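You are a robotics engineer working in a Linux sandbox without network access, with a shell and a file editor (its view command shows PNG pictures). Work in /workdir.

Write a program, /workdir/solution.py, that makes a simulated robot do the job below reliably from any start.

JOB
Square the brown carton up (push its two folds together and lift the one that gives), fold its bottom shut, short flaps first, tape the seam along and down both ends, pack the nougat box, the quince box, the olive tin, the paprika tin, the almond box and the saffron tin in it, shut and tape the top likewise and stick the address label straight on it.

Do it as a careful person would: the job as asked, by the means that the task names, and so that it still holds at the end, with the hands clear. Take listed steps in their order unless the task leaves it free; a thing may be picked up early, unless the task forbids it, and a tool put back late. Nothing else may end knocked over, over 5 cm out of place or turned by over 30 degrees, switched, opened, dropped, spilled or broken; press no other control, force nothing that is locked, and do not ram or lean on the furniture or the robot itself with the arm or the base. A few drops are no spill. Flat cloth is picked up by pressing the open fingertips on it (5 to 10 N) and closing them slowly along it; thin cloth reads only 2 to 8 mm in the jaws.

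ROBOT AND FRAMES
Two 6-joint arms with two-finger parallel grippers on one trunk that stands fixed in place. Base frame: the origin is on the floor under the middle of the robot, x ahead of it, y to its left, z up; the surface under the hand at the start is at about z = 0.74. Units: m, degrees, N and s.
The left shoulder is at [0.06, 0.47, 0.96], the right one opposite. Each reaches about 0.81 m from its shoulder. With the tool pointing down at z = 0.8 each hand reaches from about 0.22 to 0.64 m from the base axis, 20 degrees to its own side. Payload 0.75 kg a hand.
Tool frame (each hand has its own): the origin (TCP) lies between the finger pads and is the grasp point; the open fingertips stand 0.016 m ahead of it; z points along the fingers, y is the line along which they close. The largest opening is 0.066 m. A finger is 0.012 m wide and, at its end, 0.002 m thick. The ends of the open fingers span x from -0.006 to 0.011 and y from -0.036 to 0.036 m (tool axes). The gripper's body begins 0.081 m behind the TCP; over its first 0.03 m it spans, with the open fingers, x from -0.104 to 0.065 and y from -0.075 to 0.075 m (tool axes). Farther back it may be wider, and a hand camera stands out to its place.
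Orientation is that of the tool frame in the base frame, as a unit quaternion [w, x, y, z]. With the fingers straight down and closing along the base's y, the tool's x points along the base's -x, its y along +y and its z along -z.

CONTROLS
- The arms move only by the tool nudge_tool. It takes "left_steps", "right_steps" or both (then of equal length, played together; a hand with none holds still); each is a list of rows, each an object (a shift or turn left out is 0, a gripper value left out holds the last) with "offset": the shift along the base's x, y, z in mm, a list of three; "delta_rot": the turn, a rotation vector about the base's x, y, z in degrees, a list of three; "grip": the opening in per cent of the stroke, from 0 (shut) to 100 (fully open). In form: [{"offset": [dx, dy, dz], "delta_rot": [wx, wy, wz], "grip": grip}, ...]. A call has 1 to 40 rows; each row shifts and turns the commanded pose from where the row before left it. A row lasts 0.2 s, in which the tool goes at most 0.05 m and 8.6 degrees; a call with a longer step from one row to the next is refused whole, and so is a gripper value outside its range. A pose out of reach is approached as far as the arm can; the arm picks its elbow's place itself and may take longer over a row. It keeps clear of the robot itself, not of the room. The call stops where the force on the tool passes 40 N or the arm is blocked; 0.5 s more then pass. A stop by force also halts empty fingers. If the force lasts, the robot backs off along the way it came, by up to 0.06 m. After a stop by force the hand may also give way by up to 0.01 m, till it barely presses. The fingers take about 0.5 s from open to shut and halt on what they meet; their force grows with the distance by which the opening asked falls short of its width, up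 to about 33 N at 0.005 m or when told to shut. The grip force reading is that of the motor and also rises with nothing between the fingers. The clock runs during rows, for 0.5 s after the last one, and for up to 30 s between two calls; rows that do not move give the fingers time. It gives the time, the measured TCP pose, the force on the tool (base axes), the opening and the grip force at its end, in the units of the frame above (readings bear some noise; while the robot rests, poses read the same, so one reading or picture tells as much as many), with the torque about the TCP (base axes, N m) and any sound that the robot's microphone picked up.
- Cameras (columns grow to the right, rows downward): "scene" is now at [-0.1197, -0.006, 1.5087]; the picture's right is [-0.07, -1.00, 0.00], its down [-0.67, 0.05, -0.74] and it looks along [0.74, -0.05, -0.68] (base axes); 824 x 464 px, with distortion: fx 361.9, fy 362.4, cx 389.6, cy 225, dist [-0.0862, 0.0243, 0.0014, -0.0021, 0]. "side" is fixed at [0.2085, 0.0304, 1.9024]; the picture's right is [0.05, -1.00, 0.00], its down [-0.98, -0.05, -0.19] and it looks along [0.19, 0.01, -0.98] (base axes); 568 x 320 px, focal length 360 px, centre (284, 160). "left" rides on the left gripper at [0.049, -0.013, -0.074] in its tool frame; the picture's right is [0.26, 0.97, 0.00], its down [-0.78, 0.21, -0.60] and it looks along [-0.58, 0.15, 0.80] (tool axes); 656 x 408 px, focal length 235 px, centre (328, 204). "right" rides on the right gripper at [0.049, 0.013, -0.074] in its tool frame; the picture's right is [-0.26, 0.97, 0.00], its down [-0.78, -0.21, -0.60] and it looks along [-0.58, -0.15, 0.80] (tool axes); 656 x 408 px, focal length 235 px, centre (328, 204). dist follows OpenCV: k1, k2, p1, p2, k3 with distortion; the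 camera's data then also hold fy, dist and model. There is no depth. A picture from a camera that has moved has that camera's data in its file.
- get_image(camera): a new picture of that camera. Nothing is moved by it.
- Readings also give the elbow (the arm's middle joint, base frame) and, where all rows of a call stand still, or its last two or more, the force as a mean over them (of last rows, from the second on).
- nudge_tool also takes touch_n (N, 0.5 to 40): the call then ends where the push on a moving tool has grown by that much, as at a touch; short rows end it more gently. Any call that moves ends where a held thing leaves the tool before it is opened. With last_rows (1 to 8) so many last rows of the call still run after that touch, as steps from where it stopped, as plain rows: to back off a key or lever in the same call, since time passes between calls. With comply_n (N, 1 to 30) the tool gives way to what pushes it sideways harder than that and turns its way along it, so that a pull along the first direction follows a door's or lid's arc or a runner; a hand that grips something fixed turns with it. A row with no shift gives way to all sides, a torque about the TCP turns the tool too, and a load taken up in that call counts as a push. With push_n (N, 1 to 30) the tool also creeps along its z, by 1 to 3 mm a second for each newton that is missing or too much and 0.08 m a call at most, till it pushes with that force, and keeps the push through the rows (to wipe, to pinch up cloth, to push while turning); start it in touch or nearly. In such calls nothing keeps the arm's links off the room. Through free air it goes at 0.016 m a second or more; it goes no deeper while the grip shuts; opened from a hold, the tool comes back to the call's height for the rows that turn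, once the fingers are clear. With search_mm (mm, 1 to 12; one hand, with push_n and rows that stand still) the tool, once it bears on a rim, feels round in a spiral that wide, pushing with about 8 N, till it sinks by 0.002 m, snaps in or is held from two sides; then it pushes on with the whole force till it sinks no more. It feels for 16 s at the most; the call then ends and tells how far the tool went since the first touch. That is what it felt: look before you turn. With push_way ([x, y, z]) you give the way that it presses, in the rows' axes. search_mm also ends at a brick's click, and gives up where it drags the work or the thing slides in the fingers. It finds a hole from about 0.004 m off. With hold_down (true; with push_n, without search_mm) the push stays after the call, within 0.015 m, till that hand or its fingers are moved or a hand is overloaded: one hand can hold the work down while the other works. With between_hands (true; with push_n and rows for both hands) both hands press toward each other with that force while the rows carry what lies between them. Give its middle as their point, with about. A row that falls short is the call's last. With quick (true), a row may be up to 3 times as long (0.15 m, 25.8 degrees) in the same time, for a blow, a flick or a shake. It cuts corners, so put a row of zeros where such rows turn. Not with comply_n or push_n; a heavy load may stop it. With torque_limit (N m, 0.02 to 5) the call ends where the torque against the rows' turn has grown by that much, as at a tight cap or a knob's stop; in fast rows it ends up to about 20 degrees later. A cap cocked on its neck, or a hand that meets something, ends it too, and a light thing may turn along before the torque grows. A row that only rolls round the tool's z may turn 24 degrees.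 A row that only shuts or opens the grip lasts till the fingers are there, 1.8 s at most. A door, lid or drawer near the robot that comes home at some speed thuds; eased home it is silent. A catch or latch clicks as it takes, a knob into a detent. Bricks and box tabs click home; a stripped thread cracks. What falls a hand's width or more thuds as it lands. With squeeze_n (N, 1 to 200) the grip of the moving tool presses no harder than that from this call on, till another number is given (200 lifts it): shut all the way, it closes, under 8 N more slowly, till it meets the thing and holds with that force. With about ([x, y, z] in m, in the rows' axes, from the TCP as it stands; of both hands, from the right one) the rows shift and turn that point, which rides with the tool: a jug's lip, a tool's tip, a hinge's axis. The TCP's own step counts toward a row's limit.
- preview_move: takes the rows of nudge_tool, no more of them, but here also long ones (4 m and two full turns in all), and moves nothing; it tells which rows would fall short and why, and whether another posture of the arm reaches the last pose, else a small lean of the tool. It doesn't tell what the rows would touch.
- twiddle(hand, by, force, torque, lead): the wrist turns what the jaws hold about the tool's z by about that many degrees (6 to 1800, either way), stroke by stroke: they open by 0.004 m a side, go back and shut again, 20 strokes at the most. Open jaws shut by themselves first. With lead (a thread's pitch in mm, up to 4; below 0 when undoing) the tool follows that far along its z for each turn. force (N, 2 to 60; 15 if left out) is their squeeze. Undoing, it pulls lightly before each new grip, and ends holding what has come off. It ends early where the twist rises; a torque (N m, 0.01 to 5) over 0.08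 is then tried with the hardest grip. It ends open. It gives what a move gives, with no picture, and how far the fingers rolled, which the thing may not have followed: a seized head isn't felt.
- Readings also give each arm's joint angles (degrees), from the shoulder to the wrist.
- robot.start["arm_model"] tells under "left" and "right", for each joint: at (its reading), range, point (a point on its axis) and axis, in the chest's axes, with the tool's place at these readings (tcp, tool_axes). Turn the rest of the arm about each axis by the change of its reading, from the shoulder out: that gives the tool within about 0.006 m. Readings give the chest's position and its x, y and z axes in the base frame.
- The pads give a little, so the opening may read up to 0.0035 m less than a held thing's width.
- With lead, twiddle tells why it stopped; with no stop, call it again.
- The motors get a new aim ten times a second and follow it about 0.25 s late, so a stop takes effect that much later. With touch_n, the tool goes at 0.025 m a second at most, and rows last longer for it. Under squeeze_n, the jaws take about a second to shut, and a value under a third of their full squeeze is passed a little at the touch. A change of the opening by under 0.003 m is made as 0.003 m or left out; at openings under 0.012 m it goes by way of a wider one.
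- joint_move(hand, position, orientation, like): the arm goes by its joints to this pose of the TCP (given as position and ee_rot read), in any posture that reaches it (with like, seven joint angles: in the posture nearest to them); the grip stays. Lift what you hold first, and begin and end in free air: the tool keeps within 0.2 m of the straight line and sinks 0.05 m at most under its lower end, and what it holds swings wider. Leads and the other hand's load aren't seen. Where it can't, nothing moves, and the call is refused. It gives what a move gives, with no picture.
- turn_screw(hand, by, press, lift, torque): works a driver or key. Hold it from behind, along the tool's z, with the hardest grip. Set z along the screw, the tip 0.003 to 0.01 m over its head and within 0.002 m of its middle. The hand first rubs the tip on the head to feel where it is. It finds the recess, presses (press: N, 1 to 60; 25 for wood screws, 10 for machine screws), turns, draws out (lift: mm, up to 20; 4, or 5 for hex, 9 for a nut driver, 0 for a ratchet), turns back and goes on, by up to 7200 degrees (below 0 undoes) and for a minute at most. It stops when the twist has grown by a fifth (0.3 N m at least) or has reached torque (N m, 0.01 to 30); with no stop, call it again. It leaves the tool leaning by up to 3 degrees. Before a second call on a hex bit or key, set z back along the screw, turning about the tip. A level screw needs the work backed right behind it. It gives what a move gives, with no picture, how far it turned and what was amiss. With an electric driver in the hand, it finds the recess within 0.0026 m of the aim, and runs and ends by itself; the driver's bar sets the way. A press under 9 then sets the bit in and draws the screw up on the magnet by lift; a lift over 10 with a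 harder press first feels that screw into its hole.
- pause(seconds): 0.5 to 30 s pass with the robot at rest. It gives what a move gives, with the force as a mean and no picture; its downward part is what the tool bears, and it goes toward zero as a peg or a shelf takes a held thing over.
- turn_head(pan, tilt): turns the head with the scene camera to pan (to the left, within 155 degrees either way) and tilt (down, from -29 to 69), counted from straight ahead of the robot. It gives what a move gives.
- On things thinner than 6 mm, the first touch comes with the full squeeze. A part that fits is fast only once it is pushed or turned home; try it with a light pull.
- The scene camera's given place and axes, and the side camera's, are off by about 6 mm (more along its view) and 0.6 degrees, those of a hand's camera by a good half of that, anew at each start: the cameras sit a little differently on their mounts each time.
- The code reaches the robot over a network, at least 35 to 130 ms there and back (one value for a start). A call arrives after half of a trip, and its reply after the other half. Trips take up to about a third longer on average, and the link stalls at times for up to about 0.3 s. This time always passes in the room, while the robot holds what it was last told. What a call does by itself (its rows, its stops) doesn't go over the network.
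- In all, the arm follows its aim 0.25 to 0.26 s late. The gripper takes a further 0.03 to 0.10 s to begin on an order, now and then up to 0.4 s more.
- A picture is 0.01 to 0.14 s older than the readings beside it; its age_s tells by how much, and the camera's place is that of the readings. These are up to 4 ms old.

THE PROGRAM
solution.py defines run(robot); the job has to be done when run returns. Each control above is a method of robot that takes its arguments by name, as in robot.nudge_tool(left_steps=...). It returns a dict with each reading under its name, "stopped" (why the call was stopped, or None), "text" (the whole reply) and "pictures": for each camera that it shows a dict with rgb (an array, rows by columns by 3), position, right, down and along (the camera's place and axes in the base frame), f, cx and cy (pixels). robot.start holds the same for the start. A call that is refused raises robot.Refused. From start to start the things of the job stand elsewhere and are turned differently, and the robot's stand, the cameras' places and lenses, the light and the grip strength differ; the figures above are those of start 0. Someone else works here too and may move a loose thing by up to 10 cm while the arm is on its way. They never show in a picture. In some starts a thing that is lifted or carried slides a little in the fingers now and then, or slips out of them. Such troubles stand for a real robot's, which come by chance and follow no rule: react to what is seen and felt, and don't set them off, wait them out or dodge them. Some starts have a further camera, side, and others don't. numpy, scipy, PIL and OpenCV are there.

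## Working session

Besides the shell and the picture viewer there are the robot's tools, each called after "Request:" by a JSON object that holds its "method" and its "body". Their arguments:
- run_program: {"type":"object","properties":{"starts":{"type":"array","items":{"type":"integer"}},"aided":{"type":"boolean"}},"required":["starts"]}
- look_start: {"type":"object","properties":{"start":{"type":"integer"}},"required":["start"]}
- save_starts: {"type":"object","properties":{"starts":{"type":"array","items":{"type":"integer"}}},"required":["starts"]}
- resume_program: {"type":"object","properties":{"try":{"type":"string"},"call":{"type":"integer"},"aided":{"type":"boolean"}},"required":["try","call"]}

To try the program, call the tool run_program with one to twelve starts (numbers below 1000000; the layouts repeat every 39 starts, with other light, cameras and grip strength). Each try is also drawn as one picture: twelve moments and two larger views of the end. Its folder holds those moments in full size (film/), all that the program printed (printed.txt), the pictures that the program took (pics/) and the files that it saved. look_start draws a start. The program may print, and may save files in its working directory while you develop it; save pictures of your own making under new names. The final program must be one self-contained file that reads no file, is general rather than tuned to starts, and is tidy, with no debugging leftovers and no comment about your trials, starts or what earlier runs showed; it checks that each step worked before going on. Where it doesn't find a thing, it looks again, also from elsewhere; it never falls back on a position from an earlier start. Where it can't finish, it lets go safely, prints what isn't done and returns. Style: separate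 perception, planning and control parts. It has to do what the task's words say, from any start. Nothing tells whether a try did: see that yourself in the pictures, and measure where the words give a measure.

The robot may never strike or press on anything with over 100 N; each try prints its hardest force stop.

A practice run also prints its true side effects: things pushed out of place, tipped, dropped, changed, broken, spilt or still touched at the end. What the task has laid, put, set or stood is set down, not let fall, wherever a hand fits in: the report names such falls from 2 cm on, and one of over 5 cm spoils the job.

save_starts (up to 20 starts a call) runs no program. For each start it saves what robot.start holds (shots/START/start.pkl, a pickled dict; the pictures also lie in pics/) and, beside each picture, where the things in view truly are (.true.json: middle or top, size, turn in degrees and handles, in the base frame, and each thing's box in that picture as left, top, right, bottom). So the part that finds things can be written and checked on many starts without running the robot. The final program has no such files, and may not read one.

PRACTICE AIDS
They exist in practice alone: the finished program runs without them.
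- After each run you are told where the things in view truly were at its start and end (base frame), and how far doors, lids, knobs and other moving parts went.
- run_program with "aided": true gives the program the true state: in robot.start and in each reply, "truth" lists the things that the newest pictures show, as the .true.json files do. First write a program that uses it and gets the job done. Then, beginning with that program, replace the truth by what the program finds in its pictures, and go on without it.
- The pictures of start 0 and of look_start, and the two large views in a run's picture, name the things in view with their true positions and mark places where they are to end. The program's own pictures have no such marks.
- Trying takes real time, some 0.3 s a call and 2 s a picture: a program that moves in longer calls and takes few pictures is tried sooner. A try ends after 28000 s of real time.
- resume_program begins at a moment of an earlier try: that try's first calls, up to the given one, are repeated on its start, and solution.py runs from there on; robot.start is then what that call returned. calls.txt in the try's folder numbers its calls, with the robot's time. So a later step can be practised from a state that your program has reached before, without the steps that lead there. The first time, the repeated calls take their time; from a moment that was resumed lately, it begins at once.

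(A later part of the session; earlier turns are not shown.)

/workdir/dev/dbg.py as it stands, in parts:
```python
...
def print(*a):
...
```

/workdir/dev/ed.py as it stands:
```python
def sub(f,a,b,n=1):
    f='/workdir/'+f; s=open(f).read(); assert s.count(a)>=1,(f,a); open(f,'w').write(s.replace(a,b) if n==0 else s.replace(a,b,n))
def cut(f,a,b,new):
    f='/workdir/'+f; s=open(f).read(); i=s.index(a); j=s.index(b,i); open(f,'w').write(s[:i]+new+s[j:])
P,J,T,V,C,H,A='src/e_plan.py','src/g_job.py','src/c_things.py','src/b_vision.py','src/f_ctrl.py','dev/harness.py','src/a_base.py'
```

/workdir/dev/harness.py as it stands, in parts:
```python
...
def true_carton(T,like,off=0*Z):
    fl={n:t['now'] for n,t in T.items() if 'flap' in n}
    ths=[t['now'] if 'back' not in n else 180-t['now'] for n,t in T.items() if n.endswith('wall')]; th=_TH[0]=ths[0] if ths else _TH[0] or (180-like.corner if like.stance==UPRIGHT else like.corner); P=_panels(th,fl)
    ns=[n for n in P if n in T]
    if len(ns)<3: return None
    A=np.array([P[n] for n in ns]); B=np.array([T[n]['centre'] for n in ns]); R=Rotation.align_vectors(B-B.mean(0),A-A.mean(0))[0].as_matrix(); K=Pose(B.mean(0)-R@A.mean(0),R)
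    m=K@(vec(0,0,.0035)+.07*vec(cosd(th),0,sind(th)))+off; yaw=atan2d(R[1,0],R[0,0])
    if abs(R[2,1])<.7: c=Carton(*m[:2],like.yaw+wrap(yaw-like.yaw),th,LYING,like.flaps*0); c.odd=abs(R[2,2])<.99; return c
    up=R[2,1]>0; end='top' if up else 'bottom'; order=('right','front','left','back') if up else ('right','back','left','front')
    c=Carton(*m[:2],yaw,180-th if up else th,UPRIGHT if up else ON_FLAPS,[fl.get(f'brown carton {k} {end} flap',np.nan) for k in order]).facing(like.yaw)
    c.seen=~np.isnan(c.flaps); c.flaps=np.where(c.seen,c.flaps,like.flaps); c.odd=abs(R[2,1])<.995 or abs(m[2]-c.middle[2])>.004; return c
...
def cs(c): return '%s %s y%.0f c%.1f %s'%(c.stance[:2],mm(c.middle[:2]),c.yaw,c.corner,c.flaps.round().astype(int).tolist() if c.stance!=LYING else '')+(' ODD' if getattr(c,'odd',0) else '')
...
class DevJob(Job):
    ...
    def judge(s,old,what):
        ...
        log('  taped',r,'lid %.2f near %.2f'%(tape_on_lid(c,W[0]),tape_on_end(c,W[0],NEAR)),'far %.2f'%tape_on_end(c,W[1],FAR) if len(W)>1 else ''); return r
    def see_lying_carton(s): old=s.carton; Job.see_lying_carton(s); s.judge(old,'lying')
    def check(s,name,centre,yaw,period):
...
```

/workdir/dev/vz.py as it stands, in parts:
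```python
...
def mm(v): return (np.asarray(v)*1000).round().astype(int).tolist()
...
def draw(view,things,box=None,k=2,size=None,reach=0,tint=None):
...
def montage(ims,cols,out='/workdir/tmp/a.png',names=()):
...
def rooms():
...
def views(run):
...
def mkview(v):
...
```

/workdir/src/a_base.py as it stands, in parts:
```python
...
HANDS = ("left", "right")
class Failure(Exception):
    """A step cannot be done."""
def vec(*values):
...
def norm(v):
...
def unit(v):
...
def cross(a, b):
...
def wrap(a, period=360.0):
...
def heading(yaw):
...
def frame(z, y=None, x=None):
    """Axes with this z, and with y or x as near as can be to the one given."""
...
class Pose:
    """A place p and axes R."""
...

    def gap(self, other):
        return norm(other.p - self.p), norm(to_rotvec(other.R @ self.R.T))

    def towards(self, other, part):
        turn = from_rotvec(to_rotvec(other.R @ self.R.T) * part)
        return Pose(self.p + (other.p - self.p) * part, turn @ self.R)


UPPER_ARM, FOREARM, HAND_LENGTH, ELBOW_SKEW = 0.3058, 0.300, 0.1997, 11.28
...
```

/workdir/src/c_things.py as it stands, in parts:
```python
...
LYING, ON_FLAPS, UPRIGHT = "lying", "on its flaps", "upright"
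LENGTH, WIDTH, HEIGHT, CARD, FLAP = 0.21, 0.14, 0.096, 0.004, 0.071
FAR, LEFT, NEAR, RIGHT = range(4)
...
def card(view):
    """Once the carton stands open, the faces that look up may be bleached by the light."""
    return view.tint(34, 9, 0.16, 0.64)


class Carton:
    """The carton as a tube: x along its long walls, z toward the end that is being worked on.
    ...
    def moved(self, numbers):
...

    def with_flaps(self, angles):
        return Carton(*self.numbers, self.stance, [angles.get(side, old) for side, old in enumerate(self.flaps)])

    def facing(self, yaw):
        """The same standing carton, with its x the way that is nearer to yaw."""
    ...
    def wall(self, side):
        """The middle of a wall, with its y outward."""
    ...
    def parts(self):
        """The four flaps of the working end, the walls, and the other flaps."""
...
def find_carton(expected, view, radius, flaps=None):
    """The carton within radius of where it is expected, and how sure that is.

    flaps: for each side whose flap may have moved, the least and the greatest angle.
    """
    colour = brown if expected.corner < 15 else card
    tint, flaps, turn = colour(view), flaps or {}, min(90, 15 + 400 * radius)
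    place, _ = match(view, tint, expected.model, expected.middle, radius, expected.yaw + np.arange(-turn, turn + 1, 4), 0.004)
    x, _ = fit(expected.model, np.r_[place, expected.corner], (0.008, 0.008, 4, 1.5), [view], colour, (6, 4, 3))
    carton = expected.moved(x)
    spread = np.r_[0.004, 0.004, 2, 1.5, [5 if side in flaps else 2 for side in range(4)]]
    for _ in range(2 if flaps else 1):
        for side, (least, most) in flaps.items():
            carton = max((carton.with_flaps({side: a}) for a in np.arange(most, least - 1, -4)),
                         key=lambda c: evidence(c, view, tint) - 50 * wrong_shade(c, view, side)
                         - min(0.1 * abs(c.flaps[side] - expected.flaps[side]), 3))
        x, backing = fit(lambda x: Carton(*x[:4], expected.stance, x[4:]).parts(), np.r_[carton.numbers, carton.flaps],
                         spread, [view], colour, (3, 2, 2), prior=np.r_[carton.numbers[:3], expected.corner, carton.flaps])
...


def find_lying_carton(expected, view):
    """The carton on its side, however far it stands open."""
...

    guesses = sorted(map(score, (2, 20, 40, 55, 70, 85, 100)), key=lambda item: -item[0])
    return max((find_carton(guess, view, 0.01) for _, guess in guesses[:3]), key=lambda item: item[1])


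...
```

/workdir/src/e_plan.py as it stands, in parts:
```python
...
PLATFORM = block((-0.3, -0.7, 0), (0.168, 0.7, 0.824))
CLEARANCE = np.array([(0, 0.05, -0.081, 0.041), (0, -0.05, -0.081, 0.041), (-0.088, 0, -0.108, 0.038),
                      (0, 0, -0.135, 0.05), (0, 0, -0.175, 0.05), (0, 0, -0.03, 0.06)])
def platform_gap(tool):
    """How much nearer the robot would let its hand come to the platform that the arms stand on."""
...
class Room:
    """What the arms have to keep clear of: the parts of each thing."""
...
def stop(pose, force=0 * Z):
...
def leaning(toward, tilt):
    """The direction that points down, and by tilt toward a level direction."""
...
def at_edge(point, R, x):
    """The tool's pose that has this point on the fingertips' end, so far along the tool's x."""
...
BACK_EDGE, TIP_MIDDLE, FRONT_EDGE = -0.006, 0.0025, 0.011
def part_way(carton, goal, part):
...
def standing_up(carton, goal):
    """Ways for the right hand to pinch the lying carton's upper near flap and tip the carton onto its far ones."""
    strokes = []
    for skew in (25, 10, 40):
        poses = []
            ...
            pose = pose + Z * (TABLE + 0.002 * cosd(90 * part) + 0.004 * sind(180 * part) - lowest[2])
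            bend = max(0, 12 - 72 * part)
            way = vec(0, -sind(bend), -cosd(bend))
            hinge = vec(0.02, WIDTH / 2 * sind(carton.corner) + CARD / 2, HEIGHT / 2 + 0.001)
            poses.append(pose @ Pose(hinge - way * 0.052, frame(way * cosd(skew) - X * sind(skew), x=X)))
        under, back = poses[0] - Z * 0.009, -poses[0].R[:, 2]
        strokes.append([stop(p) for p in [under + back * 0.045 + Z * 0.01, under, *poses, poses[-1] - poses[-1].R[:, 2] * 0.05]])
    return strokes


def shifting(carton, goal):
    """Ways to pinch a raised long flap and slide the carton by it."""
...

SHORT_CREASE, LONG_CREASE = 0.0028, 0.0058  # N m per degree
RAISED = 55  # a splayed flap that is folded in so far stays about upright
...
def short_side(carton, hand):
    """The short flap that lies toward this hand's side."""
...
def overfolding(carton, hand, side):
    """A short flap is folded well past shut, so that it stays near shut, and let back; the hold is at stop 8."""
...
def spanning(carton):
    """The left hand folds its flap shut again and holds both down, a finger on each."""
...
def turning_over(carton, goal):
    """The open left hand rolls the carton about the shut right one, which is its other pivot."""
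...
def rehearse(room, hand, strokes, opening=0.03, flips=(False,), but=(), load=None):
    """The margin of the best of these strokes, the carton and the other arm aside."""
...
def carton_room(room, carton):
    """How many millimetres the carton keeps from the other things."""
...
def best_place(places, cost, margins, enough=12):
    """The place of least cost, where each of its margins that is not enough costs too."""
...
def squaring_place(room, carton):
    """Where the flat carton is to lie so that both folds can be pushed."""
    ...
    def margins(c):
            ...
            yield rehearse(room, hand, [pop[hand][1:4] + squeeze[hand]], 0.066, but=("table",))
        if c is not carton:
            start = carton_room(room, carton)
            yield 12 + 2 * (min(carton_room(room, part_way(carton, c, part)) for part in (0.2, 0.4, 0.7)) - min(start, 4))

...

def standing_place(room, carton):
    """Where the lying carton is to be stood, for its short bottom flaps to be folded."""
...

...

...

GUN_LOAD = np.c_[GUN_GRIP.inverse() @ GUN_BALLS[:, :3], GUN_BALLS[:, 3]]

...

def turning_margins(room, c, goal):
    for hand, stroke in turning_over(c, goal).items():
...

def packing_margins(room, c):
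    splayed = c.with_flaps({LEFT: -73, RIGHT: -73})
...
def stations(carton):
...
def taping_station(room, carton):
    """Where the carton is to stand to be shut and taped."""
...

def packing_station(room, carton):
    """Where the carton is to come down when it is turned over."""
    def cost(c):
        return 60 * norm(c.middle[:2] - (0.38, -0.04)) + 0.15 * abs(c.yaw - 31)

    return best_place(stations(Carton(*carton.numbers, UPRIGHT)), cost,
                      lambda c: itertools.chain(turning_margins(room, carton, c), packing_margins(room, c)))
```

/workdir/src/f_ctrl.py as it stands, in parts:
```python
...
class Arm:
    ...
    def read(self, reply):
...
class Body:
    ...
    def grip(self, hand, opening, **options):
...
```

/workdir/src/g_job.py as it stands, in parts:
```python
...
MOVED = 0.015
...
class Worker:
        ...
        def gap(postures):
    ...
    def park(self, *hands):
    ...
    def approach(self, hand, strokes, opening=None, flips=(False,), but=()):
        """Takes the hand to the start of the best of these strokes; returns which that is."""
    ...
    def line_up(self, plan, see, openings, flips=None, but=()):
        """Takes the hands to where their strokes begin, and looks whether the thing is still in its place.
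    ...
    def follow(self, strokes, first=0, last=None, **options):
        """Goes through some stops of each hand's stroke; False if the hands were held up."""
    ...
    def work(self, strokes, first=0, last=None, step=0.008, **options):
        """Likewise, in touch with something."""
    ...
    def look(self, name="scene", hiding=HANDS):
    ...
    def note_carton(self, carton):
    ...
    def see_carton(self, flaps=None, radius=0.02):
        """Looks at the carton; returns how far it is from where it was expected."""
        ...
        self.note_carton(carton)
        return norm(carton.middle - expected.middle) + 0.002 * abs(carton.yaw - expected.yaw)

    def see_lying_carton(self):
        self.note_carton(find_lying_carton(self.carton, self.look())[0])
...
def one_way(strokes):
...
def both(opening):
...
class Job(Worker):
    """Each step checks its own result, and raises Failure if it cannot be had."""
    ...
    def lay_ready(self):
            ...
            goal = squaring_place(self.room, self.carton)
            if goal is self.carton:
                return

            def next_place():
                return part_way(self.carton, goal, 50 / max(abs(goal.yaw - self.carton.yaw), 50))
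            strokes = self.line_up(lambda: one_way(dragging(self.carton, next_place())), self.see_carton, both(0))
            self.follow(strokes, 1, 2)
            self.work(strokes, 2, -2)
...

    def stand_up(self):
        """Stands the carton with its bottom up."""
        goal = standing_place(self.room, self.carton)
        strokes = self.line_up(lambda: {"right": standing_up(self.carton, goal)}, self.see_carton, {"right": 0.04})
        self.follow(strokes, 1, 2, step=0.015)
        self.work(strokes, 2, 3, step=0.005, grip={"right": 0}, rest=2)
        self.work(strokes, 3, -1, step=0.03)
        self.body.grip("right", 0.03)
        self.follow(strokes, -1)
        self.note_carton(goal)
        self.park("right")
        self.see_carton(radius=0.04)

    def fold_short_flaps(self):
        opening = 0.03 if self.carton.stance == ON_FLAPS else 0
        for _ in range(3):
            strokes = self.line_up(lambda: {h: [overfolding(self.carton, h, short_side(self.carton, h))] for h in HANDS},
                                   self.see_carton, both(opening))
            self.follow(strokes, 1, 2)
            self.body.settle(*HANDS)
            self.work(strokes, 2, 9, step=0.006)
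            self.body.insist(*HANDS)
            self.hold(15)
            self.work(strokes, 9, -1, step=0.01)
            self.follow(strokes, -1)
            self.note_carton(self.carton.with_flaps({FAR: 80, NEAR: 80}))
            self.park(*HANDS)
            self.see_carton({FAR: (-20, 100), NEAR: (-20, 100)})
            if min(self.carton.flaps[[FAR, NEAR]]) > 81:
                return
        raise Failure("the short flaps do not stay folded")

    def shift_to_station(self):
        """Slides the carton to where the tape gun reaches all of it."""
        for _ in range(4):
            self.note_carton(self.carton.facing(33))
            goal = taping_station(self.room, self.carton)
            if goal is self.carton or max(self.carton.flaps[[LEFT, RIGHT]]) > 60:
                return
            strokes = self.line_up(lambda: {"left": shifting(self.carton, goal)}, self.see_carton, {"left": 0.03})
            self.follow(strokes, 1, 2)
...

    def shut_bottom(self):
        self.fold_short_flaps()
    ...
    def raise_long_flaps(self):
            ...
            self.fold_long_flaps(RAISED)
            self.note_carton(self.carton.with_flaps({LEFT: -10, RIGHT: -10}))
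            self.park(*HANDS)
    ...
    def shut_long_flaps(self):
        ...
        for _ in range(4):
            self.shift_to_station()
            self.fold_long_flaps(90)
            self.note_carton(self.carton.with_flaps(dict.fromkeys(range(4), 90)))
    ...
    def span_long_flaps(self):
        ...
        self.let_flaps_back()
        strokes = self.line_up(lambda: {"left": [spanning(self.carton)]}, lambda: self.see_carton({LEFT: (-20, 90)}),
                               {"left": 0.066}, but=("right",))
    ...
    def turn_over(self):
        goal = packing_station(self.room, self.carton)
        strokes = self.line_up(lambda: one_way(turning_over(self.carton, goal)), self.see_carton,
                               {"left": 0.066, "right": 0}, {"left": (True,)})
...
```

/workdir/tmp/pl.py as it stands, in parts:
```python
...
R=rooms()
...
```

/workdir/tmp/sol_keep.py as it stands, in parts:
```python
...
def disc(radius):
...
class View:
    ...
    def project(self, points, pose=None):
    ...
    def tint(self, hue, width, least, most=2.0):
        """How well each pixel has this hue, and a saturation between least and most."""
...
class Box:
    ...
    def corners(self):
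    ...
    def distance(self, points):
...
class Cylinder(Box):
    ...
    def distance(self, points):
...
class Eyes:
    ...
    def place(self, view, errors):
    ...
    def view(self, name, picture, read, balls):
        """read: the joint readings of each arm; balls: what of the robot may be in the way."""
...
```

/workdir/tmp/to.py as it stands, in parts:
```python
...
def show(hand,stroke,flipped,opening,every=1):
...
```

```bash
cd /workdir && export PYTHONPATH=dev:tmp:$PYTHONPATH OMP_NUM_THREADS=1; cat > tmp/su.py <<'E'
from vz import *
from to import show
r=Room(); del r.things['leaflet']
for yaw in (-75,-90,-105,-120):
  for x in (.36,.38,.40,.42):
    c=Carton(x,0,yaw,90,LYING); g=Carton(.39,0,-90,90,ON_FLAPS); W=standing_up(c,g)
    print(yaw,x,[round(rehearse(r,'right',[w])) for w in W],[mm([platform_gap(p) for p,_ in w[:3]]) for w in W])
c=Carton(.37,0,-90,90,LYING); W=standing_up(c,g); show('right',W[0],False,.04,4)
p=W[0][1][0]; print(mm(PLATFORM.distance(p@CLEARANCE[:,:3])-CLEARANCE[:,3]),mm(p@CLEARANCE[:,:3]))
E
python3 tmp/su.py
```

```text
-75 0.36 [2, -99, -25] [[8, 2, 8], [10, -4, 4], [8, 12, 18]]
-75 0.38 [8, -99, -40] [[10, 18, 23], [10, 9, 15], [19, 30, 34]]
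-75 0.4 [7, -99, -99] [[20, 35, 39], [13, 26, 31], [34, 49, 52]]
-75 0.42 [5, -99, -99] [[34, 51, 57], [23, 44, 48], [51, 59, 68]]
-90 0.36 [-9, -99, -6] [[8, -9, -1], [10, -9, 0], [4, -6, 1]]
-90 0.38 [1, -99, 0] [[8, 1, 8], [10, -2, 6], [5, 9, 14]]
-90 0.4 [9, -99, -1] [[9, 17, 22], [10, 13, 19], [12, 26, 30]]
-90 0.42 [16, -99, -1] [[16, 35, 39], [14, 30, 34], [24, 44, 48]]
-105 0.36 [-11, -99, -12] [[8, -11, -2], [10, -9, 0], [4, -12, -3]]
-105 0.38 [-4, -99, -1] [[8, -4, 4], [10, -3, 5], [4, -1, 5]]
-105 0.4 [8, -99, 5] [[8, 11, 17], [10, 11, 17], [5, 15, 20]]
-105 0.42 [11, -99, 9] [[11, 28, 32], [13, 28, 32], [12, 33, 37]]
-120 0.36 [-10, -99, -12] [[8, -10, -1], [10, -7, 1], [4, -12, -3]]
-120 0.38 [0, -99, -2] [[8, 0, 7], [10, 4, 11], [4, -2, 5]]
-120 0.4 [8, -99, 4] [[8, 15, 20], [11, 20, 25], [4, 14, 19]]
-120 0.42 [13, -99, 10] [[13, 33, 37], [18, 37, 42], [10, 32, 36]]
0 [  91.   27.  121. -105.   68.   64.] jm 43 plat 8 table 104
1 [  85.   32.  116. -111.   65.   66.] jm 38 plat -5 table 86
2 [  85.   31.  116. -111.   65.   64.] jm 39 plat 3 table 95
3 [  83.   27.  116. -110.   61.   60.] jm 43 plat 30 table 121
4 [  81.   23.  116. -108.   57.   56.] jm 47 plat 56 table 143
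8 [ 65.  13.  99. -48.  33.  -3.] jm 57 plat 180 table 175
10 [ 56.  17.  85. -13.  41. -34.] jm 53 plat 225 table 175
11 [ 52.  22.  77.  -1.  48. -42.] jm 48 plat 243 table 175
12 [ 49.  27.  69.   7.  56. -47.] jm 43 plat 258 table 175
13 [ 45.  34.  60.  14.  64. -50.] jm 36 plat 269 table 175
14 [ 42.  41.  49.  19.  73. -51.] jm 29 plat 276 table 175
15 [ 41.  38.  48.  19.  79. -51.] jm 32 plat 300 table 175
[-5, 93, 54, 39, 47, 43] [[188, -54, 854], [209, -54, 952], [138, 14, 916], [150, -77, 913], [115, -94, 921], [244, -33, 893]]
```

```bash
cd /workdir && export PYTHONPATH=dev:tmp:$PYTHONPATH OMP_NUM_THREADS=1; cat > tmp/c1.py <<'E'
from vz import *
ims=[];N=[]
for a in sys.argv[1:]:
    r,n=a.split(':'); v=[v for v in views(r if '_' in r else '090_start'+r) if v['n']==int(n)][0]; w=mkview(v); A,K=v.get('args',((),{})); A=dict(zip(('flaps','radius'),A))|K
    c,b=find_carton(v['carton'],w,A.get('radius',.02),A.get('flaps')); t=true_carton(v['T'],c,v['off']); print(a,'exp',cs(v['carton']),'est',cs(c),'%.2f'%b,'true',t and cs(t))
    p=w.project(c.top); ims.append(draw(w,[c.parts()],np.r_[p-(90,90),p+(90,90)],size=(400,400))); N.append(a)
montage(ims,min(3,len(ims)),names=N)
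E
python3 tmp/c1.py 86:365 83:355 87:359
```

```text
86:365 exp up [367, -28] y33 c92.8 [84, -10, 83, -10] est up [365, -27] y37 c91.8 [84, 33, 81, -11] 0.60 true up [383, -47] y37 c91.9 [84, 33, 83, 9]
83:355 exp up [366, -23] y31 c91.7 [85, -10, 82, -10] est up [351, -4] y33 c90.9 [84, 32, 80, -12] 0.51 true None
87:359 exp up [361, -22] y28 c91.1 [84, -10, 83, -10] est up [356, -21] y28 c91.6 [82, 7, 82, 7] 0.85 true None
```

View /workdir/tmp/a.png

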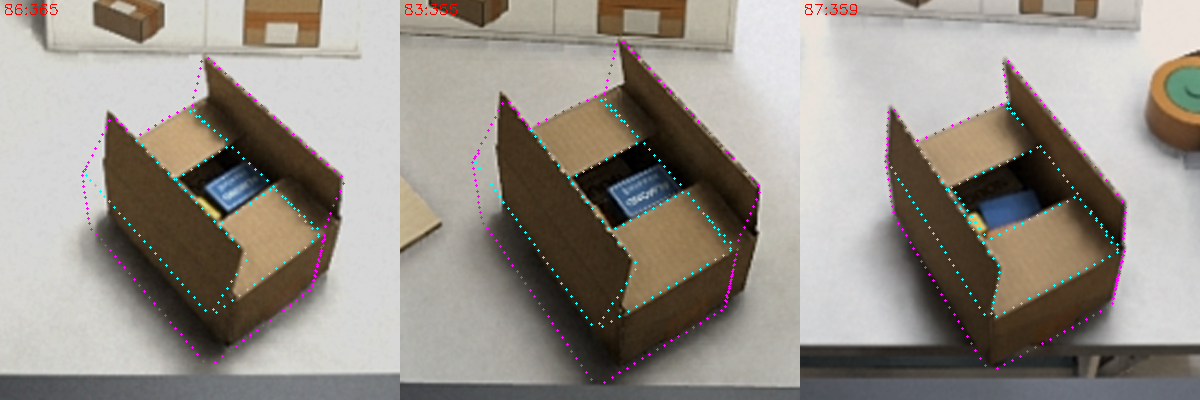

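```bash
cd /workdir && export PYTHONPATH=dev:tmp:$PYTHONPATH OMP_NUM_THREADS=1; python3 - <<'E'
from vz import *
for r,n in(('090_start83',355),('090_start87',359),('090_start87',472),('090_start86',354)):
    v=[v for v in views(r) if v['n']==n][0]; print(r,n,[(k[13:],t.get('centre',t.get('top')),t.get('yaw',t.get('now'))) for k,t in v['T'].items() if 'carton' in k])
import os
print([ (d,sum('args' in v for v in views(d))) for d in sorted(os.listdir('runs')) if d>='080' and os.path.exists(f'runs/{d}/views.pkl')])
E
```

```text
090_start83 355 [('', [0.327, 0.037, 0.79], 33.0), ('inside', [0.367, -0.023, 0.748], 33.0), ('back top flap', [0.405, -0.078, 0.873], 7.9)]
090_start87 359 [('', [0.325, 0.043, 0.79], 29.0), ('inside', [0.36, -0.02, 0.748], 29.0), ('back top flap', [0.395, -0.078, 0.873], 7.3)]
090_start87 472 [('', [0.316, 0.049, 0.79], 34.0), ('inside', [0.355, -0.01, 0.748], 34.0)]
090_start86 354 [('', [0.323, 0.034, 0.79], 34.0), ('inside', [0.362, -0.026, 0.748], 34.0), ('back top flap', [0.425, -0.112, 0.848], -73.9)]
[('080_start3', 1), ('083_start3', 4), ('084_start3', 1), ('085_start3', 20), ('086_start14', 13), ('086_start17', 30), ('086_start20', 32), ('086_start3', 32), ('087_start3', 6), ('088_start3', 10), ('089_start3', 1), ('090_start78', 13), ('090_start79', 16), ('090_start80', 58), ('090_start81', 20), ('090_start82', 0), ('090_start83', 30), ('090_start84', 14), ('090_start85', 16), ('090_start86', 32), ('090_start87', 42), ('090_start88', 12), ('090_start89', 14), ('091_start78', 7), ('091_start88', 7), ('091_start89', 5)]
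```

```bash
cd /workdir && export PYTHONPATH=dev:tmp:$PYTHONPATH OMP_NUM_THREADS=1; python3 - <<'E'
from ed import *
sub(H,"    if len(ns)<3: return None\n","""    if len(ns)<3 and like.stance==UPRIGHT and 'brown carton' in T and 'brown carton inside' in T and abs(T['brown carton']['centre'][2]-.79)<.004:
        f=vec(*T['brown carton']['centre']); d=unit((T['brown carton inside']['top']-f)*(1,1,0)); y=T['brown carton']['yaw']; w=cross(Z,heading(y)); y+=180*(w@d<0)
        c=Carton(*(f+cross(Z,heading(y))*.072+off)[:2],y,180-th if ths else like.corner,UPRIGHT,[fl.get(f'brown carton {k} top flap',np.nan) for k in ('right','back','left','front')]).facing(like.yaw)
        c.seen=~np.isnan(c.flaps); c.flaps=np.where(c.seen,c.flaps,like.flaps); c.odd=False; return c
    if len(ns)<3: return None
""")
E
cat > tmp/cr.py <<'E'
from vz import *
import os
def cases():
    o=[]
    for r in sorted(os.listdir('runs')):
        if r<'085' or not os.path.exists(f'runs/{r}/views.pkl'): continue
        last=None
        for v in views(r):
            if 'args' not in v or v['name']!='scene' or v['carton'].corner<15: continue
            A,K=v['args']; A=dict(zip(('flaps','radius'),A))|K; e=v['carton']; t=true_carton(v['T'],e,v['off'])
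            if t is None or t.odd or t.stance!=e.stance: continue
            o.append(dict(r=r,n=v['n'],by=v['by'][1] if v['by'][1]!='see_carton' else v['by'][2],v=v,e=e,t=t,flaps=A.get('flaps'),radius=A.get('radius',.02)))
    return o
if __name__=='__main__':
    C=cases(); print(len(C)); I=[];O=[]
    for c in C[::2]:
        t=c['t']
        if t.stance!=LYING and not t.seen.all() and c['flaps']: continue
        w=mkview(c['v']); m=np.zeros(w.value.shape,np.uint8)
        for p in t.parts(): cv2.fillConvexPoly(m,cv2.convexHull(np.int32(w.project(p.corners()))),1)
        ok=(w.clear>.99); h=np.abs(wrap(w.hue-34))<12
        i=(cv2.erode(m,disc(3))>0)&ok; o=(cv2.dilate(m,disc(12))>0)&(cv2.dilate(m,disc(4))==0)&ok
        I.append(np.c_[w.value[i],w.saturation[i]*h[i]]); O.append(np.c_[w.value[o],w.saturation[o]*h[o]])
    I,O=np.concatenate(I),np.concatenate(O); vb=[0,.1,.15,.2,.3,.4,.5,.6,.7,.8,.9,2]; sb=[0,.12,.16,.2,.24,.28,.32,.36,.4,.45,.5,.55,.6,.65,1]
    print(sb)
    for D in(I,O):
        Hh=np.histogram2d(D[:,0],D[:,1],(vb,sb))[0]/len(D)*1000
        for a,h in zip(vb,Hh): print('%.2f'%a,' '.join('%4.0f'%x for x in h))
        print()
E
python3 tmp/cr.py
```

```text
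314
[0, 0.12, 0.16, 0.2, 0.24, 0.28, 0.32, 0.36, 0.4, 0.45, 0.5, 0.55, 0.6, 0.65, 1]
0.00    1    0    0    0    0    0    0    0    1    1    1    1    0    0
0.10    1    0    0    0    0    0    1    1    3    4    3    2    1    0
0.15    1    0    0    0    0    1    1    3    6    9    7    2    1    0
0.20    2    0    0    0    1    3    5    8   28   98   68    7    1    1
0.30    1    0    0    0    1    3    4    9   40  126   88    3    1    1
0.40    1    0    0    1    2    4    8    8   11    4    1    0    0    0
0.50    2    0    0    1    3    8   11    6    1    0    1    1    0    0
0.60    2    0    0    2    4   11   13    5    1    0    0    0    0    0
0.70    2    1    1    5    4   22   36   11    1    1    1    0    0    0
0.80    2    1    1    5    9   33  100   19    2    2    3    7    2    0
0.90    4    1    1    2    7    7   16    3    4    4    4    4    1    0

0.00    0    0    0    0    0    0    0    0    0    0    0    0    0    0
0.10    6    2    3    2    1    0    0    0    0    0    0    0    0    0
0.15   20    7    9    9    2    0    0    0    0    0    0    0    0    0
0.20   61   21   19    5    1    0    0    0    0    0    0    0    0    0
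0.30   53    8    4    2    1    1    1    1    1    1    1    0    0    0
0.40   56    2    1    1    1    1    2    2    2    2    1    1    0    0
0.50   58    2    1    1    1    1    1    2    3    2    1    2    2    0
0.60   53    3    2    1    1    1    0    0    2    1    0    1    1    0
0.70   70    3    1    1    0    0    0    0    0    0    0    0    0    0
0.80  115    3    0    0    0    0    0    0    0    0    0    1    0    0
0.90  349    0    0    0    0    0    0    0    0    0    0    0    0    0
```

```bash
cd /workdir && export PYTHONPATH=dev:tmp:$PYTHONPATH OMP_NUM_THREADS=1; cat > tmp/cr2.py <<'E'
from cr import *
import vz, multiprocessing as mp
C=[c for c in cases() if c['by']!='<lambda>' and not(c['t'].corner<75) and not (c['r'][:3]=='090' and c['r'][-2:] in('78','88','89') and c['n']>95)]
def one(i):
    c=C[i]; w=mkview(c['v']); e=c['e']; t=c['t']
    k,b=find_carton(e,w,c['radius'],c['flaps'])
    df=np.abs(k.flaps-t.flaps)*(t.seen if t.stance!=LYING else 0)
    return (*((k.middle-t.middle)[:2]*1000),k.yaw-t.yaw,k.corner-t.corner,df.max(),b)
if __name__=='__main__':
    t0=time.time(); R=np.array(mp.Pool(2).map(one,range(len(C)))); print(len(C),'%.0fs'%(time.time()-t0),'rms',np.sqrt((R[:,:5]**2).mean(0)),'backing pct',np.percentile(R[:,5],[1,5,25,50])*100)
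    for c,r in zip(C,R):
        if norm(r[:2])>5 or abs(r[2])>3 or abs(r[3])>3.5 or r[4]>10: print(c['r'],c['n'],c['by'],c['t'].stance[:2],r[:5],'%.2f'%r[5])
E
python3 tmp/cr2.py | head -1
python3 - <<'E'
from ed import *
sub(T,'''    """Once the carton stands open, the faces that look up may be bleached by the light."""
    return view.tint(34, 9, 0.16, 0.64)''','''    """Once the carton stands open, the faces that look up may be bleached, and its shadow is brownish too."""
    return view.tint(34, 9, np.interp(view.value, (0.35, 0.6), (0.3, 0.16)), 0.64)''')
E
python3 tmp/cr2.py
```

```text
267 42s rms [ 6.2  2.3  0.8  1.2 11.4] backing pct [63.9 74.5 80.4 86.6]
267 43s rms [ 5.5  1.1  1.1  1.1 11.3] backing pct [69.9 76.5 86.6 92.9]
085_start3 192 line_up on [ 0.4 -1.2 -0.4  0.9 81.1] 0.72
085_start3 272 line_up on [ 0.  -1.2 -0.1  0.7 80.8] 0.77
085_start3 355 line_up on [ 0.1 -1.2 -0.3  0.6 80.6] 0.77
085_start3 435 line_up on [-0.1 -1.1 -0.2  0.6 80.6] 0.76
086_start17 101 fold_short_flaps on [ 0.2 -1.1  0.8 -1.4 12.2] 0.83
086_start3 345 line_up up [-0.5 -0.8  0.2 -0.3 50.2] 0.85
086_start3 360 line_up up [-0.5 -0.9  0.2 -0.3 50.9] 0.83
090_start80 254 line_up ly [-0.6 -5.3 -0.5  4.2  0. ] 0.78
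090_start80 261 stand_up on [-0.5  1.2 -3.8  4.4  1.2] 0.85
090_start81 197 line_up on [-2.6 -0.  -0.5  2.2 24. ] 0.78
090_start83 109 line_up on [-1.3  0.2 -0.5 -0.1 14.9] 0.89
090_start83 119 line_up on [-2.5  0.  -1.   1.  14.7] 0.91
090_start85 77 line_up ly [-0.3  4.7 -0.3 -4.4  0. ] 0.81
090_start88 84 line_up ly [-1.3  5.7  0.5 -6.1  0. ] 0.90
090_start88 91 stand_up on [-87.    7.6  13.3   2.3   0.4] 0.10
091_start88 82 line_up ly [-1.3  5.1  0.6 -5.5  0. ] 0.91
091_start89 78 line_up ly [-2.1  4.9 -0.1 -4.7  0. ] 0.84
```

```bash
cd /workdir && export PYTHONPATH=dev:tmp:$PYTHONPATH OMP_NUM_THREADS=1; python3 - <<'E'
from ed import *
sub(T,"(0.008, 0.008, 4, 1.5), [view]","(0.008, 0.008, 4, 3), [view]")
sub(T,"spread = np.r_[0.004, 0.004, 2, 1.5,","spread = np.r_[0.004, 0.004, 2, 3,")
sub(T,"(2, 20, 40, 55, 70, 85, 100)","(2, 20, 40, 55, 70, 82, 91, 100)")
s=open('tmp/cr2.py').read()
s=s.replace("    k,b=find","""    if t.stance!=LYING and not c['flaps']: e=e.with_flaps({s:t.flaps[s] for s in range(4) if t.seen[s]})
    if len(sys.argv)>1: g=np.random.default_rng(i); e=e.moved(t.numbers+np.r_[heading(g.uniform(0,360))[:2]*.03,g.uniform(-10,10),g.uniform(-5,5)]); c['radius']=.04
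    k,b=find""")
open('tmp/cr2.py','w').write(s)
E
python3 tmp/cr2.py; python3 tmp/cr2.py 1 | head -30; python3 - <<'E'
from vz import *
for r in ['091_start78','091_start88','091_start89']+['090_start%d'%s for s in(78,79,80,81,83,84,85,86,87,88,89)]:
    for v in views(r):
        if v['by'][0]=='see_lying_carton':
            c,b=find_lying_carton(v['carton'],mkview(v)); t=true_carton(v['T'],c,v['off']); print(r[-2:],'%.1f/%s %.2f'%(c.corner,t and '%.1f'%t.corner,b),end=' | ')
E
```

```text
267 44s rms [5.5 1.1 0.9 0.9 1.8] backing pct [68.  78.4 87.9 93.1]
090_start85 77 line_up ly [-0.3  5.2 -0.3 -4.8  0. ] 0.82
090_start85 99 fold_short_flaps on [ 0.6 -0.8  0.  -0.1 10.3] 0.97
090_start88 91 stand_up on [-86.1   8.4  10.6   6.6   0.3] 0.27
091_start88 82 line_up ly [-1.3  5.1  0.6 -5.5  0. ] 0.92
267 47s rms [1.4 0.9 0.6 0.9 1.7] backing pct [72.4 78.  88.1 93.4]
091_start88 82 line_up ly [-1.3  4.7  0.6 -5.   0. ] 0.92
78 89.7/90.6 0.88 | 88 91.3/92.1 0.88 | 89 91.7/92.1 0.94 | 78 89.3/89.1 0.87 | 79 90.8/None 0.95 | 80 2.4/None 0.98 | 80 2.3/None 0.95 | 80 92.9/91.8 0.96 | 81 87.8/87.3 0.92 | 83 95.0/91.8 0.82 | 84 92.1/91.8 0.94 | 85 90.6/90.3 0.91 | 86 91.4/None 0.95 | 87 88.3/88.6 0.90 | 88 91.2/91.8 0.97 | 89 89.6/89.9 0.92 | 
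```

```bash
cd /workdir && export PYTHONPATH=dev:tmp:$PYTHONPATH OMP_NUM_THREADS=1; python3 - <<'E'
from ed import *
sub(T,'''    def with_flaps(self, angles):''','''    def gap(self, other):
        """How far the other is from it, a turn counting by the way of its corners."""
        return norm(other.numbers[:2] - self.numbers[:2]) + 0.002 * abs(other.yaw - self.yaw)

    def squared(self):
        return self.moved((*self.numbers[:3], 91))

    def with_flaps(self, angles):''')
sub(P,"bend = max(0, 12 - 72 * part)","bend = max(0, 15 - 90 * part)")
sub(P,"Pose(hinge - way * 0.052, frame(way","Pose(hinge - way * 0.043, frame(way")
sub(P,"for skew in (25, 10, 40):","for skew in (25, 18, 38):")
sub(P,"[under + back * 0.045 + Z * 0.01, under, *poses, poses[-1] - poses[-1].R[:, 2] * 0.05]","[under + back * 0.058 + Z * 0.012, under, *poses, poses[-1] - poses[-1].R[:, 2] * 0.06]")
sub(P,'''SHORT_CREASE, LONG_CREASE =''','''def clasping(carton, goal):
    """Both hands press on the long walls and slide the carton along; they have hold of it from stop 3."""
    strokes, drag = {}, unit(goal.middle - carton.middle) * 1.5 * (carton.stance == UPRIGHT)
    for hand, side in zip(HANDS, (LEFT, RIGHT)):
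        walls = [part_way(carton, goal, part).wall(side) for part in np.linspace(0, 1, 5)]
        outs = [wall.R[:, 1] for wall in walls]
        poses = [at_edge(wall @ vec(0, CARD / 2, 0.008), frame(leaning(-out, 60), x=-Z), BACK_EDGE) for wall, out in zip(walls, outs)]
        strokes[hand] = ([stop(poses[0] + outs[0] * 0.045 + Z * 0.03), stop(poses[0] + outs[0] * 0.012), stop(poses[0])]
                         + [stop(pose + Z * 0.002 * (0 < i < 4), drag * (i > 0) - out * 7) for i, (pose, out) in enumerate(zip(poses, outs))]
                         + [stop(poses[-1] + outs[-1] * back + Z * up) for back, up in ((0, 0), (0.015, 0), (0.045, 0.03))])
    return strokes


SHORT_CREASE, LONG_CREASE =''')
sub(P,'''        if c is not carton:
            start = carton_room''','''        yield 4 + rehearse(room, "right", [stroke[:3] for stroke in standing_up(c.squared(), c.squared())])
        if c is not carton:
            start = carton_room''')
cut(P,'def standing_place','GUN_LOAD =','''def folding_place(room, carton):
    """Where the carton is to stand for its short bottom flaps to be folded."""
    def cost(c):
        return (60 * abs(c.middle[1]) + 100 * abs(c.middle[0] - 0.39) + 0.2 * abs(c.yaw + 90) + 10 * norm(c.middle - carton.middle)
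                - 7 * (c is carton))

    def margins(c):
        yield carton_room(room, c) - 15
        if carton.stance == LYING:
            yield rehearse(room, "right", [stroke[2::3] for stroke in standing_up(carton, c)])
        for hand in HANDS:
            yield rehearse(room, hand, [overfolding(c, hand, short_side(c, hand))[::4]], 0.05)

    grid = itertools.product((0.37, 0.39, 0.41), np.arange(-0.1, 0.15, 0.02), (-105, -90))
    places = [Carton(*numbers, carton.corner, ON_FLAPS, carton.flaps) for numbers in grid]
    return best_place(places + [carton] * (carton.stance == ON_FLAPS), cost, margins)


''')
cut(P,'def turning_margins','def packing_margins','''def turning_margins(room, c):
    for hand, stroke in turning_over(Carton(*c.numbers, ON_FLAPS), c).items():
        yield rehearse(room, hand, [stroke[1::4] + stroke[-4:-1]], 0.066 * (hand == "left"), (hand == "left",), ("table",)) + 5


''')
cut(P,'def packing_station','@@END','''def packing_station(room, carton):
    """Where the carton is to be turned over and packed."""
    def cost(c):
        return 60 * norm(c.middle[:2] - (0.38, -0.04)) + 0.15 * abs(c.yaw - 31)

    return best_place(stations(Carton(*carton.numbers, UPRIGHT)), cost,
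                      lambda c: itertools.chain(turning_margins(room, c), packing_margins(room, c)))
''') if 0 else None
s=open(P).read(); s=s.replace('"""Where the carton is to come down when it is turned over."""','"""Where the carton is to be turned over and packed."""').replace('turning_margins(room, carton, c)','turning_margins(room, c)'); open(P,'w').write(s)

sub(J,"return norm(carton.middle - expected.middle) + 0.002 * abs(carton.yaw - expected.yaw)","return carton.gap(expected)")
sub(J,"            if goal is self.carton:\n                return\n\n            def next_place","            if self.carton.gap(goal) < MOVED:\n                return\n\n            def next_place")
cut(J,'    def stand_up(self):','    def fold_short_flaps','''    def stand_up(self):
        """Stands the carton with its bottom up."""
        for _ in range(3):
            lying, goal = self.carton, folding_place(self.room, self.carton)
            strokes = self.line_up(lambda: {"right": standing_up(self.carton, goal)}, self.see_carton, {"right": 0.04})
            self.follow(strokes, 1, 2, step=0.015)
            self.work(strokes, 2, 3, step=0.005, grip={"right": 0}, rest=2)
            self.work(strokes, 3, -1, step=0.03)
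            self.body.grip("right", 0.03)
            self.follow(strokes, -1)
            self.note_carton(goal)
            self.park("right")
            if self.see_which(goal, lying).stance == ON_FLAPS:
                return
        raise Failure("the carton does not stand")

    def slide_to(self, goal):
        """Moves the standing carton: by a raised flap while it is light, else between both hands."""
        if self.carton.stance == ON_FLAPS and max(self.carton.flaps[[LEFT, RIGHT]]) < 60:
            strokes = self.line_up(lambda: {"left": shifting(self.carton, goal)}, self.see_carton, {"left": 0.03})
            self.follow(strokes, 1, 2)
            self.body.grip("left", 0, squeeze_n=200)
            self.work(strokes, 2, -1, step=0.015)
            self.body.grip("left", 0.03)
            self.follow(strokes, -1)
        else:
            strokes = self.line_up(lambda: one_way(clasping(self.carton, goal)), self.see_carton, both(0.06))
            self.follow(strokes, 1, 2)
            self.work(strokes, 2, -2)
            self.follow(strokes, -2)
        self.note_carton(self.carton.moved(goal.numbers[:3]))
        self.park(*HANDS)
        self.see_carton(radius=0.04)

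    def bring_to(self, place, yaw):
        """Slides the carton till it stands where this planner wants it, its x pointing about this way."""
        for _ in range(3):
            self.note_carton(self.carton.facing(yaw))
            goal = place(self.room, self.carton)
            if self.carton.gap(goal) < 0.012:
                return
            self.slide_to(goal)

''')
sub(J,'''        opening = 0.03 if self.carton.stance == ON_FLAPS else 0
        for _ in range(3):
            strokes = self.line_up(lambda: {h: [overfolding(self.carton, h, short_side(self.carton, h))] for h in HANDS},
                                   self.see_carton, both(opening))''','''        """At the bottom the open fingers also bring the walls true, so that the flaps pass between them."""
        for _ in range(3):
            if self.carton.stance == ON_FLAPS:
                self.bring_to(folding_place, -90)
            strokes = self.line_up(lambda: {h: [overfolding(self.carton.squared(), h, short_side(self.carton, h))] for h in HANDS},
                                   self.see_carton, both(0.05 * (self.carton.stance == ON_FLAPS)))''')
sub(J,"self.note_carton(self.carton.with_flaps({FAR: 80, NEAR: 80}))","self.note_carton(self.carton.squared().with_flaps({FAR: 83, NEAR: 83}))")
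cut(J,'    def shift_to_station','    def shut_bottom','')
sub(J,"            self.shift_to_station()\n","            self.bring_to(taping_station, 33)\n")
sub(J,"{LEFT: -10, RIGHT: -10}","{LEFT: 7, RIGHT: 7}")
cut(J,'        strokes = self.line_up(lambda: {"left": [spanning','        self.follow(strokes, 1, 2)','''        strokes = {"left": spanning(self.carton)}
        self.approach("left", [strokes["left"]], 0.066, but=("right",))
''')
sub(J,'''        goal = packing_station(self.room, self.carton)
''','''        self.bring_to(packing_station, 33)
        goal = packing_station(self.room, self.carton)
''')
sub(J,'''    def see_lying_carton(self):''','''    def see_which(self, *expected):
        """Notes the carton as the one of these that the picture bears out best."""
        view = self.look()
        for radius in (0.04, 0.15):
            carton, backing = max((find_carton(guess, view, radius) for guess in expected), key=lambda item: item[1])
            if backing > 0.7:
                break
        self.note_carton(carton)
        return carton

    def see_lying_carton(self):''')
sub(H,"    def see_lying_carton(s)","    def see_which(s,*a): r=Job.see_which(s,*a); s.judge(a[0],'which'); return r\n    def see_lying_carton(s)")
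E
cat tmp/pl.py
```

```text
from vz import *
from multiprocessing import Pool
R=rooms()
import builtins
def bp(places,cost,margins,enough=12):
    p=best_place0(places,cost,margins,enough); LAST[:]=[np.round(list(margins(p))).astype(int).tolist()]; return p
best_place0=best_place; LAST=[]
import vz; vz.best_place=bp
def one(s):
    room,c,g=R[s]; o='%2d %s'%(s,(c.numbers[:3]*(100,100,1)).round().astype(int))
    t=time.process_time(); p=squaring_place(room,c); o+=' sq %s %s %.0fs'%('-' if p is c else (p.numbers[:3]*(100,100,1)).round().astype(int),LAST[0],time.process_time()-t)
    ly=Carton(*(p.middle+p.u*.0)[:2],p.yaw,90,LYING)
    t=time.process_time(); p=standing_place(room,ly); o+=' st %s %s %.0fs'%((p.numbers[:3]*(100,100,1)).round().astype(int),LAST[0],time.process_time()-t)
    t=time.process_time(); p=taping_station(room,p.facing(33).with_flaps({0:85,2:85})); o+=' bo %s %s %.0fs'%((p.numbers[:3]*(100,100,1)).round().astype(int),LAST[0],time.process_time()-t)
    t=time.process_time(); p=packing_station(room,p.with_flaps(dict.fromkeys(range(4),0))); o+=' to %s %s %.0fs'%((p.numbers[:3]*(100,100,1)).round().astype(int),LAST[0],time.process_time()-t)
    t=time.process_time(); p=taping_station(room,p.with_flaps({0:85,2:85,1:-10,3:-10})); o+=" tt %s %s %.0fs"%((p.numbers[:3]*(100,100,1)).round().astype(int),LAST[0],time.process_time()-t)
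    return o
if __name__=='__main__':
    for o in Pool().imap(one,[int(a) for a in sys.argv[1:]] or range(39)): print(o,flush=True)
```

```bash
cd /workdir && export PYTHONPATH=dev:tmp:$PYTHONPATH OMP_NUM_THREADS=1; cat > tmp/pl.py <<'E'
from vz import *
from multiprocessing import Pool
R=rooms()
def bp(places,cost,margins,enough=12):
    p=best_place0(places,cost,margins,enough); m=np.round(list(margins(p))).astype(int); LAST[:]=[' '.join('%d:%d'%(i,x) for i,x in enumerate(m) if x<6)]; return p
best_place0=best_place; LAST=[]
import vz; vz.best_place=bp
def f(p): return '%d,%d,%d'%tuple((p.numbers[:3]*(100,100,1)).round())
def one(s):
    room,c,g=R[s]; o='%2d %s'%(s,f(c)); t=time.process_time()
    p=squaring_place(room,c); o+=' sq %s [%s]'%('-' if p is c else f(p),LAST[0])
    p=folding_place(room,p.squared()); o+=' st %s [%s]'%(f(p),LAST[0])
    p=taping_station(room,p.facing(33).with_flaps({0:85,2:85})); o+=' bo %s [%s]'%(f(p),LAST[0]); b=p
    p=packing_station(room,p.with_flaps(dict.fromkeys(range(4),0))); o+=' to %s [%s]'%(f(p),LAST[0]); k=p
    cl=min(rehearse(room,h,[w],.06) for h,w in clasping(b,p).items())
    p=taping_station(room,p.with_flaps({0:85,2:85,1:7,3:7})); o+=" tt %s [%s]"%(f(p),LAST[0])
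    o+=' cl %d'%cl
    if k.gap(p)>.001: o+=' %d'%min(rehearse(room,h,[w],.06) for h,w in clasping(k,p).items())
    return o+' %.0fs'%(time.process_time()-t)
if __name__=='__main__':
    for o in Pool().imap(one,[int(a) for a in sys.argv[1:]] or range(39)): print(o,flush=True)
E
time python3 tmp/pl.py
```

```text
 0 43,1,-74 sq 42,4,-80 [] st 39,0,-90 [] bo 36,-6,33 [] to 40,0,33 [] tt 38,-3,28 [] cl -16 -8 3s
 1 44,-1,-118 sq 42,-2,-100 [] st 39,0,-90 [] bo 36,-6,33 [] to 38,-2,33 [] tt 38,-3,28 [] cl -8 -3 2s
 2 41,-6,-89 sq 46,0,-100 [0:-4 4:-4] st 39,0,-90 [] bo 36,-6,33 [] to 37,-5,33 [0:-3 9:5] tt 37,-5,33 [] cl 2 8s
 3 31,-8,-119 sq 44,0,-100 [] st 39,0,-90 [] bo 36,-6,33 [] to 37,-3,28 [] tt 37,-3,28 [] cl -20 2s
 4 47,-11,-86 sq 38,-10,-100 [] st 39,-4,-90 [] bo 36,-6,33 [] to 36,-5,28 [] tt 36,-5,28 [] cl -12 2s
 5 41,-6,-105 sq 40,-4,-110 [2:5] st 39,0,-90 [] bo 36,-6,33 [] to 37,-3,28 [] tt 37,-3,28 [] cl -20 2s
 6 41,-8,-123 sq 40,-6,-100 [] st 39,0,-90 [] bo 36,-6,33 [] to 37,-3,28 [] tt 37,-3,28 [] cl -20 2s
 7 47,-3,-87 sq 42,-2,-90 [] st 39,0,-90 [] bo 36,-6,33 [] to 37,-3,28 [] tt 37,-3,28 [] cl -20 2s
 8 43,3,-9 sq 36,0,-90 [3:5] st 39,0,-90 [] bo 36,-6,33 [] to 37,-3,28 [] tt 37,-3,28 [] cl -20 3s
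 9 44,2,-92 sq - [] st 39,0,-90 [] bo 36,-6,33 [] to 36,-5,28 [] tt 36,-5,28 [] cl -12 2s
10 47,-6,-94 sq 36,-6,-90 [3:5] st 39,0,-90 [] bo 36,-6,33 [] to 37,-3,28 [] tt 37,-3,28 [] cl -20 2s
11 46,1,-80 sq 38,0,-90 [] st 39,0,-90 [] bo 36,-6,33 [] to 40,1,33 [] tt 36,-2,33 [] cl -20 -10 4s
12 42,-2,-123 sq 40,-2,-100 [] st 39,0,-90 [] bo 36,-6,33 [] to 38,-2,33 [] tt 38,-3,28 [] cl -8 -3 2s
13 44,-8,-76 sq 42,-4,-80 [] st 39,0,-90 [] bo 36,-6,33 [] to 37,-3,28 [] tt 37,-3,28 [] cl -20 2s
14 44,0,-98 sq 40,0,-90 [] st 39,0,-90 [] bo 36,-6,33 [] to 37,-3,28 [] tt 37,-3,28 [] cl -20 2s
15 41,11,-70 sq 38,12,-100 [] st 39,4,-90 [] bo 36,-5,33 [0:5] to 43,4,33 [1:0] tt 36,-2,33 [] cl -36 -12 8s
16 44,7,-104 sq 40,8,-80 [] st 39,0,-90 [] bo 36,-6,33 [] to 42,0,33 [] tt 38,-3,28 [] cl -21 -8 4s
17 40,0,-91 sq 38,4,-100 [] st 39,0,-90 [] bo 36,-6,33 [] to 38,-2,33 [] tt 38,-3,28 [] cl -8 -7 2s
18 44,-9,-111 sq 42,-4,-100 [] st 39,0,-90 [] bo 36,-6,33 [] to 37,-3,28 [] tt 37,-3,28 [] cl -20 2s
19 46,1,-95 sq 42,2,-90 [] st 39,0,-90 [] bo 36,-6,33 [] to 36,-5,28 [] tt 36,-5,28 [] cl -12 2s
20 41,10,104 sq 42,4,-80 [] st 39,0,-90 [] bo 36,-6,33 [] to 38,-2,33 [] tt 38,-3,28 [] cl -8 -6 2s
21 44,-4,-81 sq 40,-2,-90 [] st 39,0,-90 [] bo 36,-6,33 [] to 37,-3,28 [] tt 37,-3,28 [] cl -20 2s
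22 44,0,-108 sq 40,2,-100 [] st 39,0,-90 [] bo 36,-6,33 [] to 38,-2,33 [] tt 38,-3,28 [] cl -8 -8 2s
23 36,0,-116 sq 38,2,-100 [] st 39,0,-90 [] bo 36,-6,33 [] to 40,0,33 [] tt 38,-3,28 [] cl -16 -8 3s
24 44,-5,-105 sq - [] st 39,0,-90 [] bo 36,-6,33 [] to 37,-3,28 [] tt 37,-3,28 [] cl -20 2s
25 46,1,-72 sq 38,0,-100 [0:1] st 39,0,-90 [] bo 36,-6,33 [] to 40,0,33 [] tt 38,-3,28 [] cl -16 -8 4s
26 38,-6,-117 sq 40,-6,-100 [] st 39,0,-90 [] bo 36,-6,33 [] to 37,-3,28 [] tt 37,-3,28 [] cl -20 2s
27 42,0,-115 sq 40,0,-100 [] st 39,0,-90 [] bo 36,-6,33 [] to 37,-3,28 [] tt 37,-3,28 [] cl -20 1s
28 44,-6,-96 sq 38,-4,-100 [] st 39,0,-90 [] bo 36,-6,33 [] to 37,-3,28 [] tt 37,-3,28 [] cl -20 2s
29 39,9,-120 sq 40,4,-100 [] st 39,0,-90 [] bo 36,-6,33 [] to 40,-2,33 [] tt 38,-3,28 [] cl -13 -8 2s
30 42,-2,-87 sq 42,0,-90 [] st 39,0,-90 [] bo 36,-6,33 [] to 37,-3,28 [] tt 37,-3,28 [] cl -20 2s
31 34,-2,-96 sq 38,-2,-100 [] st 39,0,-90 [] bo 36,-6,33 [] to 38,-2,33 [] tt 38,-3,28 [] cl -8 -7 2s
32 46,0,-112 sq 38,0,-100 [] st 39,0,-90 [] bo 36,-6,33 [] to 37,-3,28 [] tt 37,-3,28 [] cl -20 2s
33 41,-4,-65 sq 44,-2,-90 [4:3] st 39,0,-90 [] bo 36,-6,33 [] to 38,-3,33 [] tt 38,-3,28 [] cl -4 -19 2s
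34 46,2,-61 sq 42,4,-80 [] st 39,0,-90 [] bo 36,-6,33 [] to 40,1,33 [] tt 36,-2,33 [] cl -20 -10 4s
35 38,14,-76 sq 38,12,-100 [] st 39,4,-90 [] bo 36,-5,33 [0:4] to 42,6,33 [1:3 7:5] tt 36,-6,28 [] cl -36 -10 8s
36 43,-11,-87 sq 36,-10,-100 [3:0 4:5] st 39,-6,-90 [1:5] bo 36,-8,39 [] to 36,-5,28 [] tt 36,-5,28 [] cl -12 3s
37 39,1,-102 sq - [] st 39,0,-90 [] bo 36,-6,33 [] to 40,1,33 [] tt 36,-2,33 [] cl -20 -10 4s
38 37,12,-64 sq 38,4,-80 [] st 39,0,-90 [] bo 36,-6,33 [] to 40,-2,33 [] tt 38,-3,28 [] cl -13 -8 2s
real	0m52.493s
user	1m41.114s
sys	0m0.062s
```

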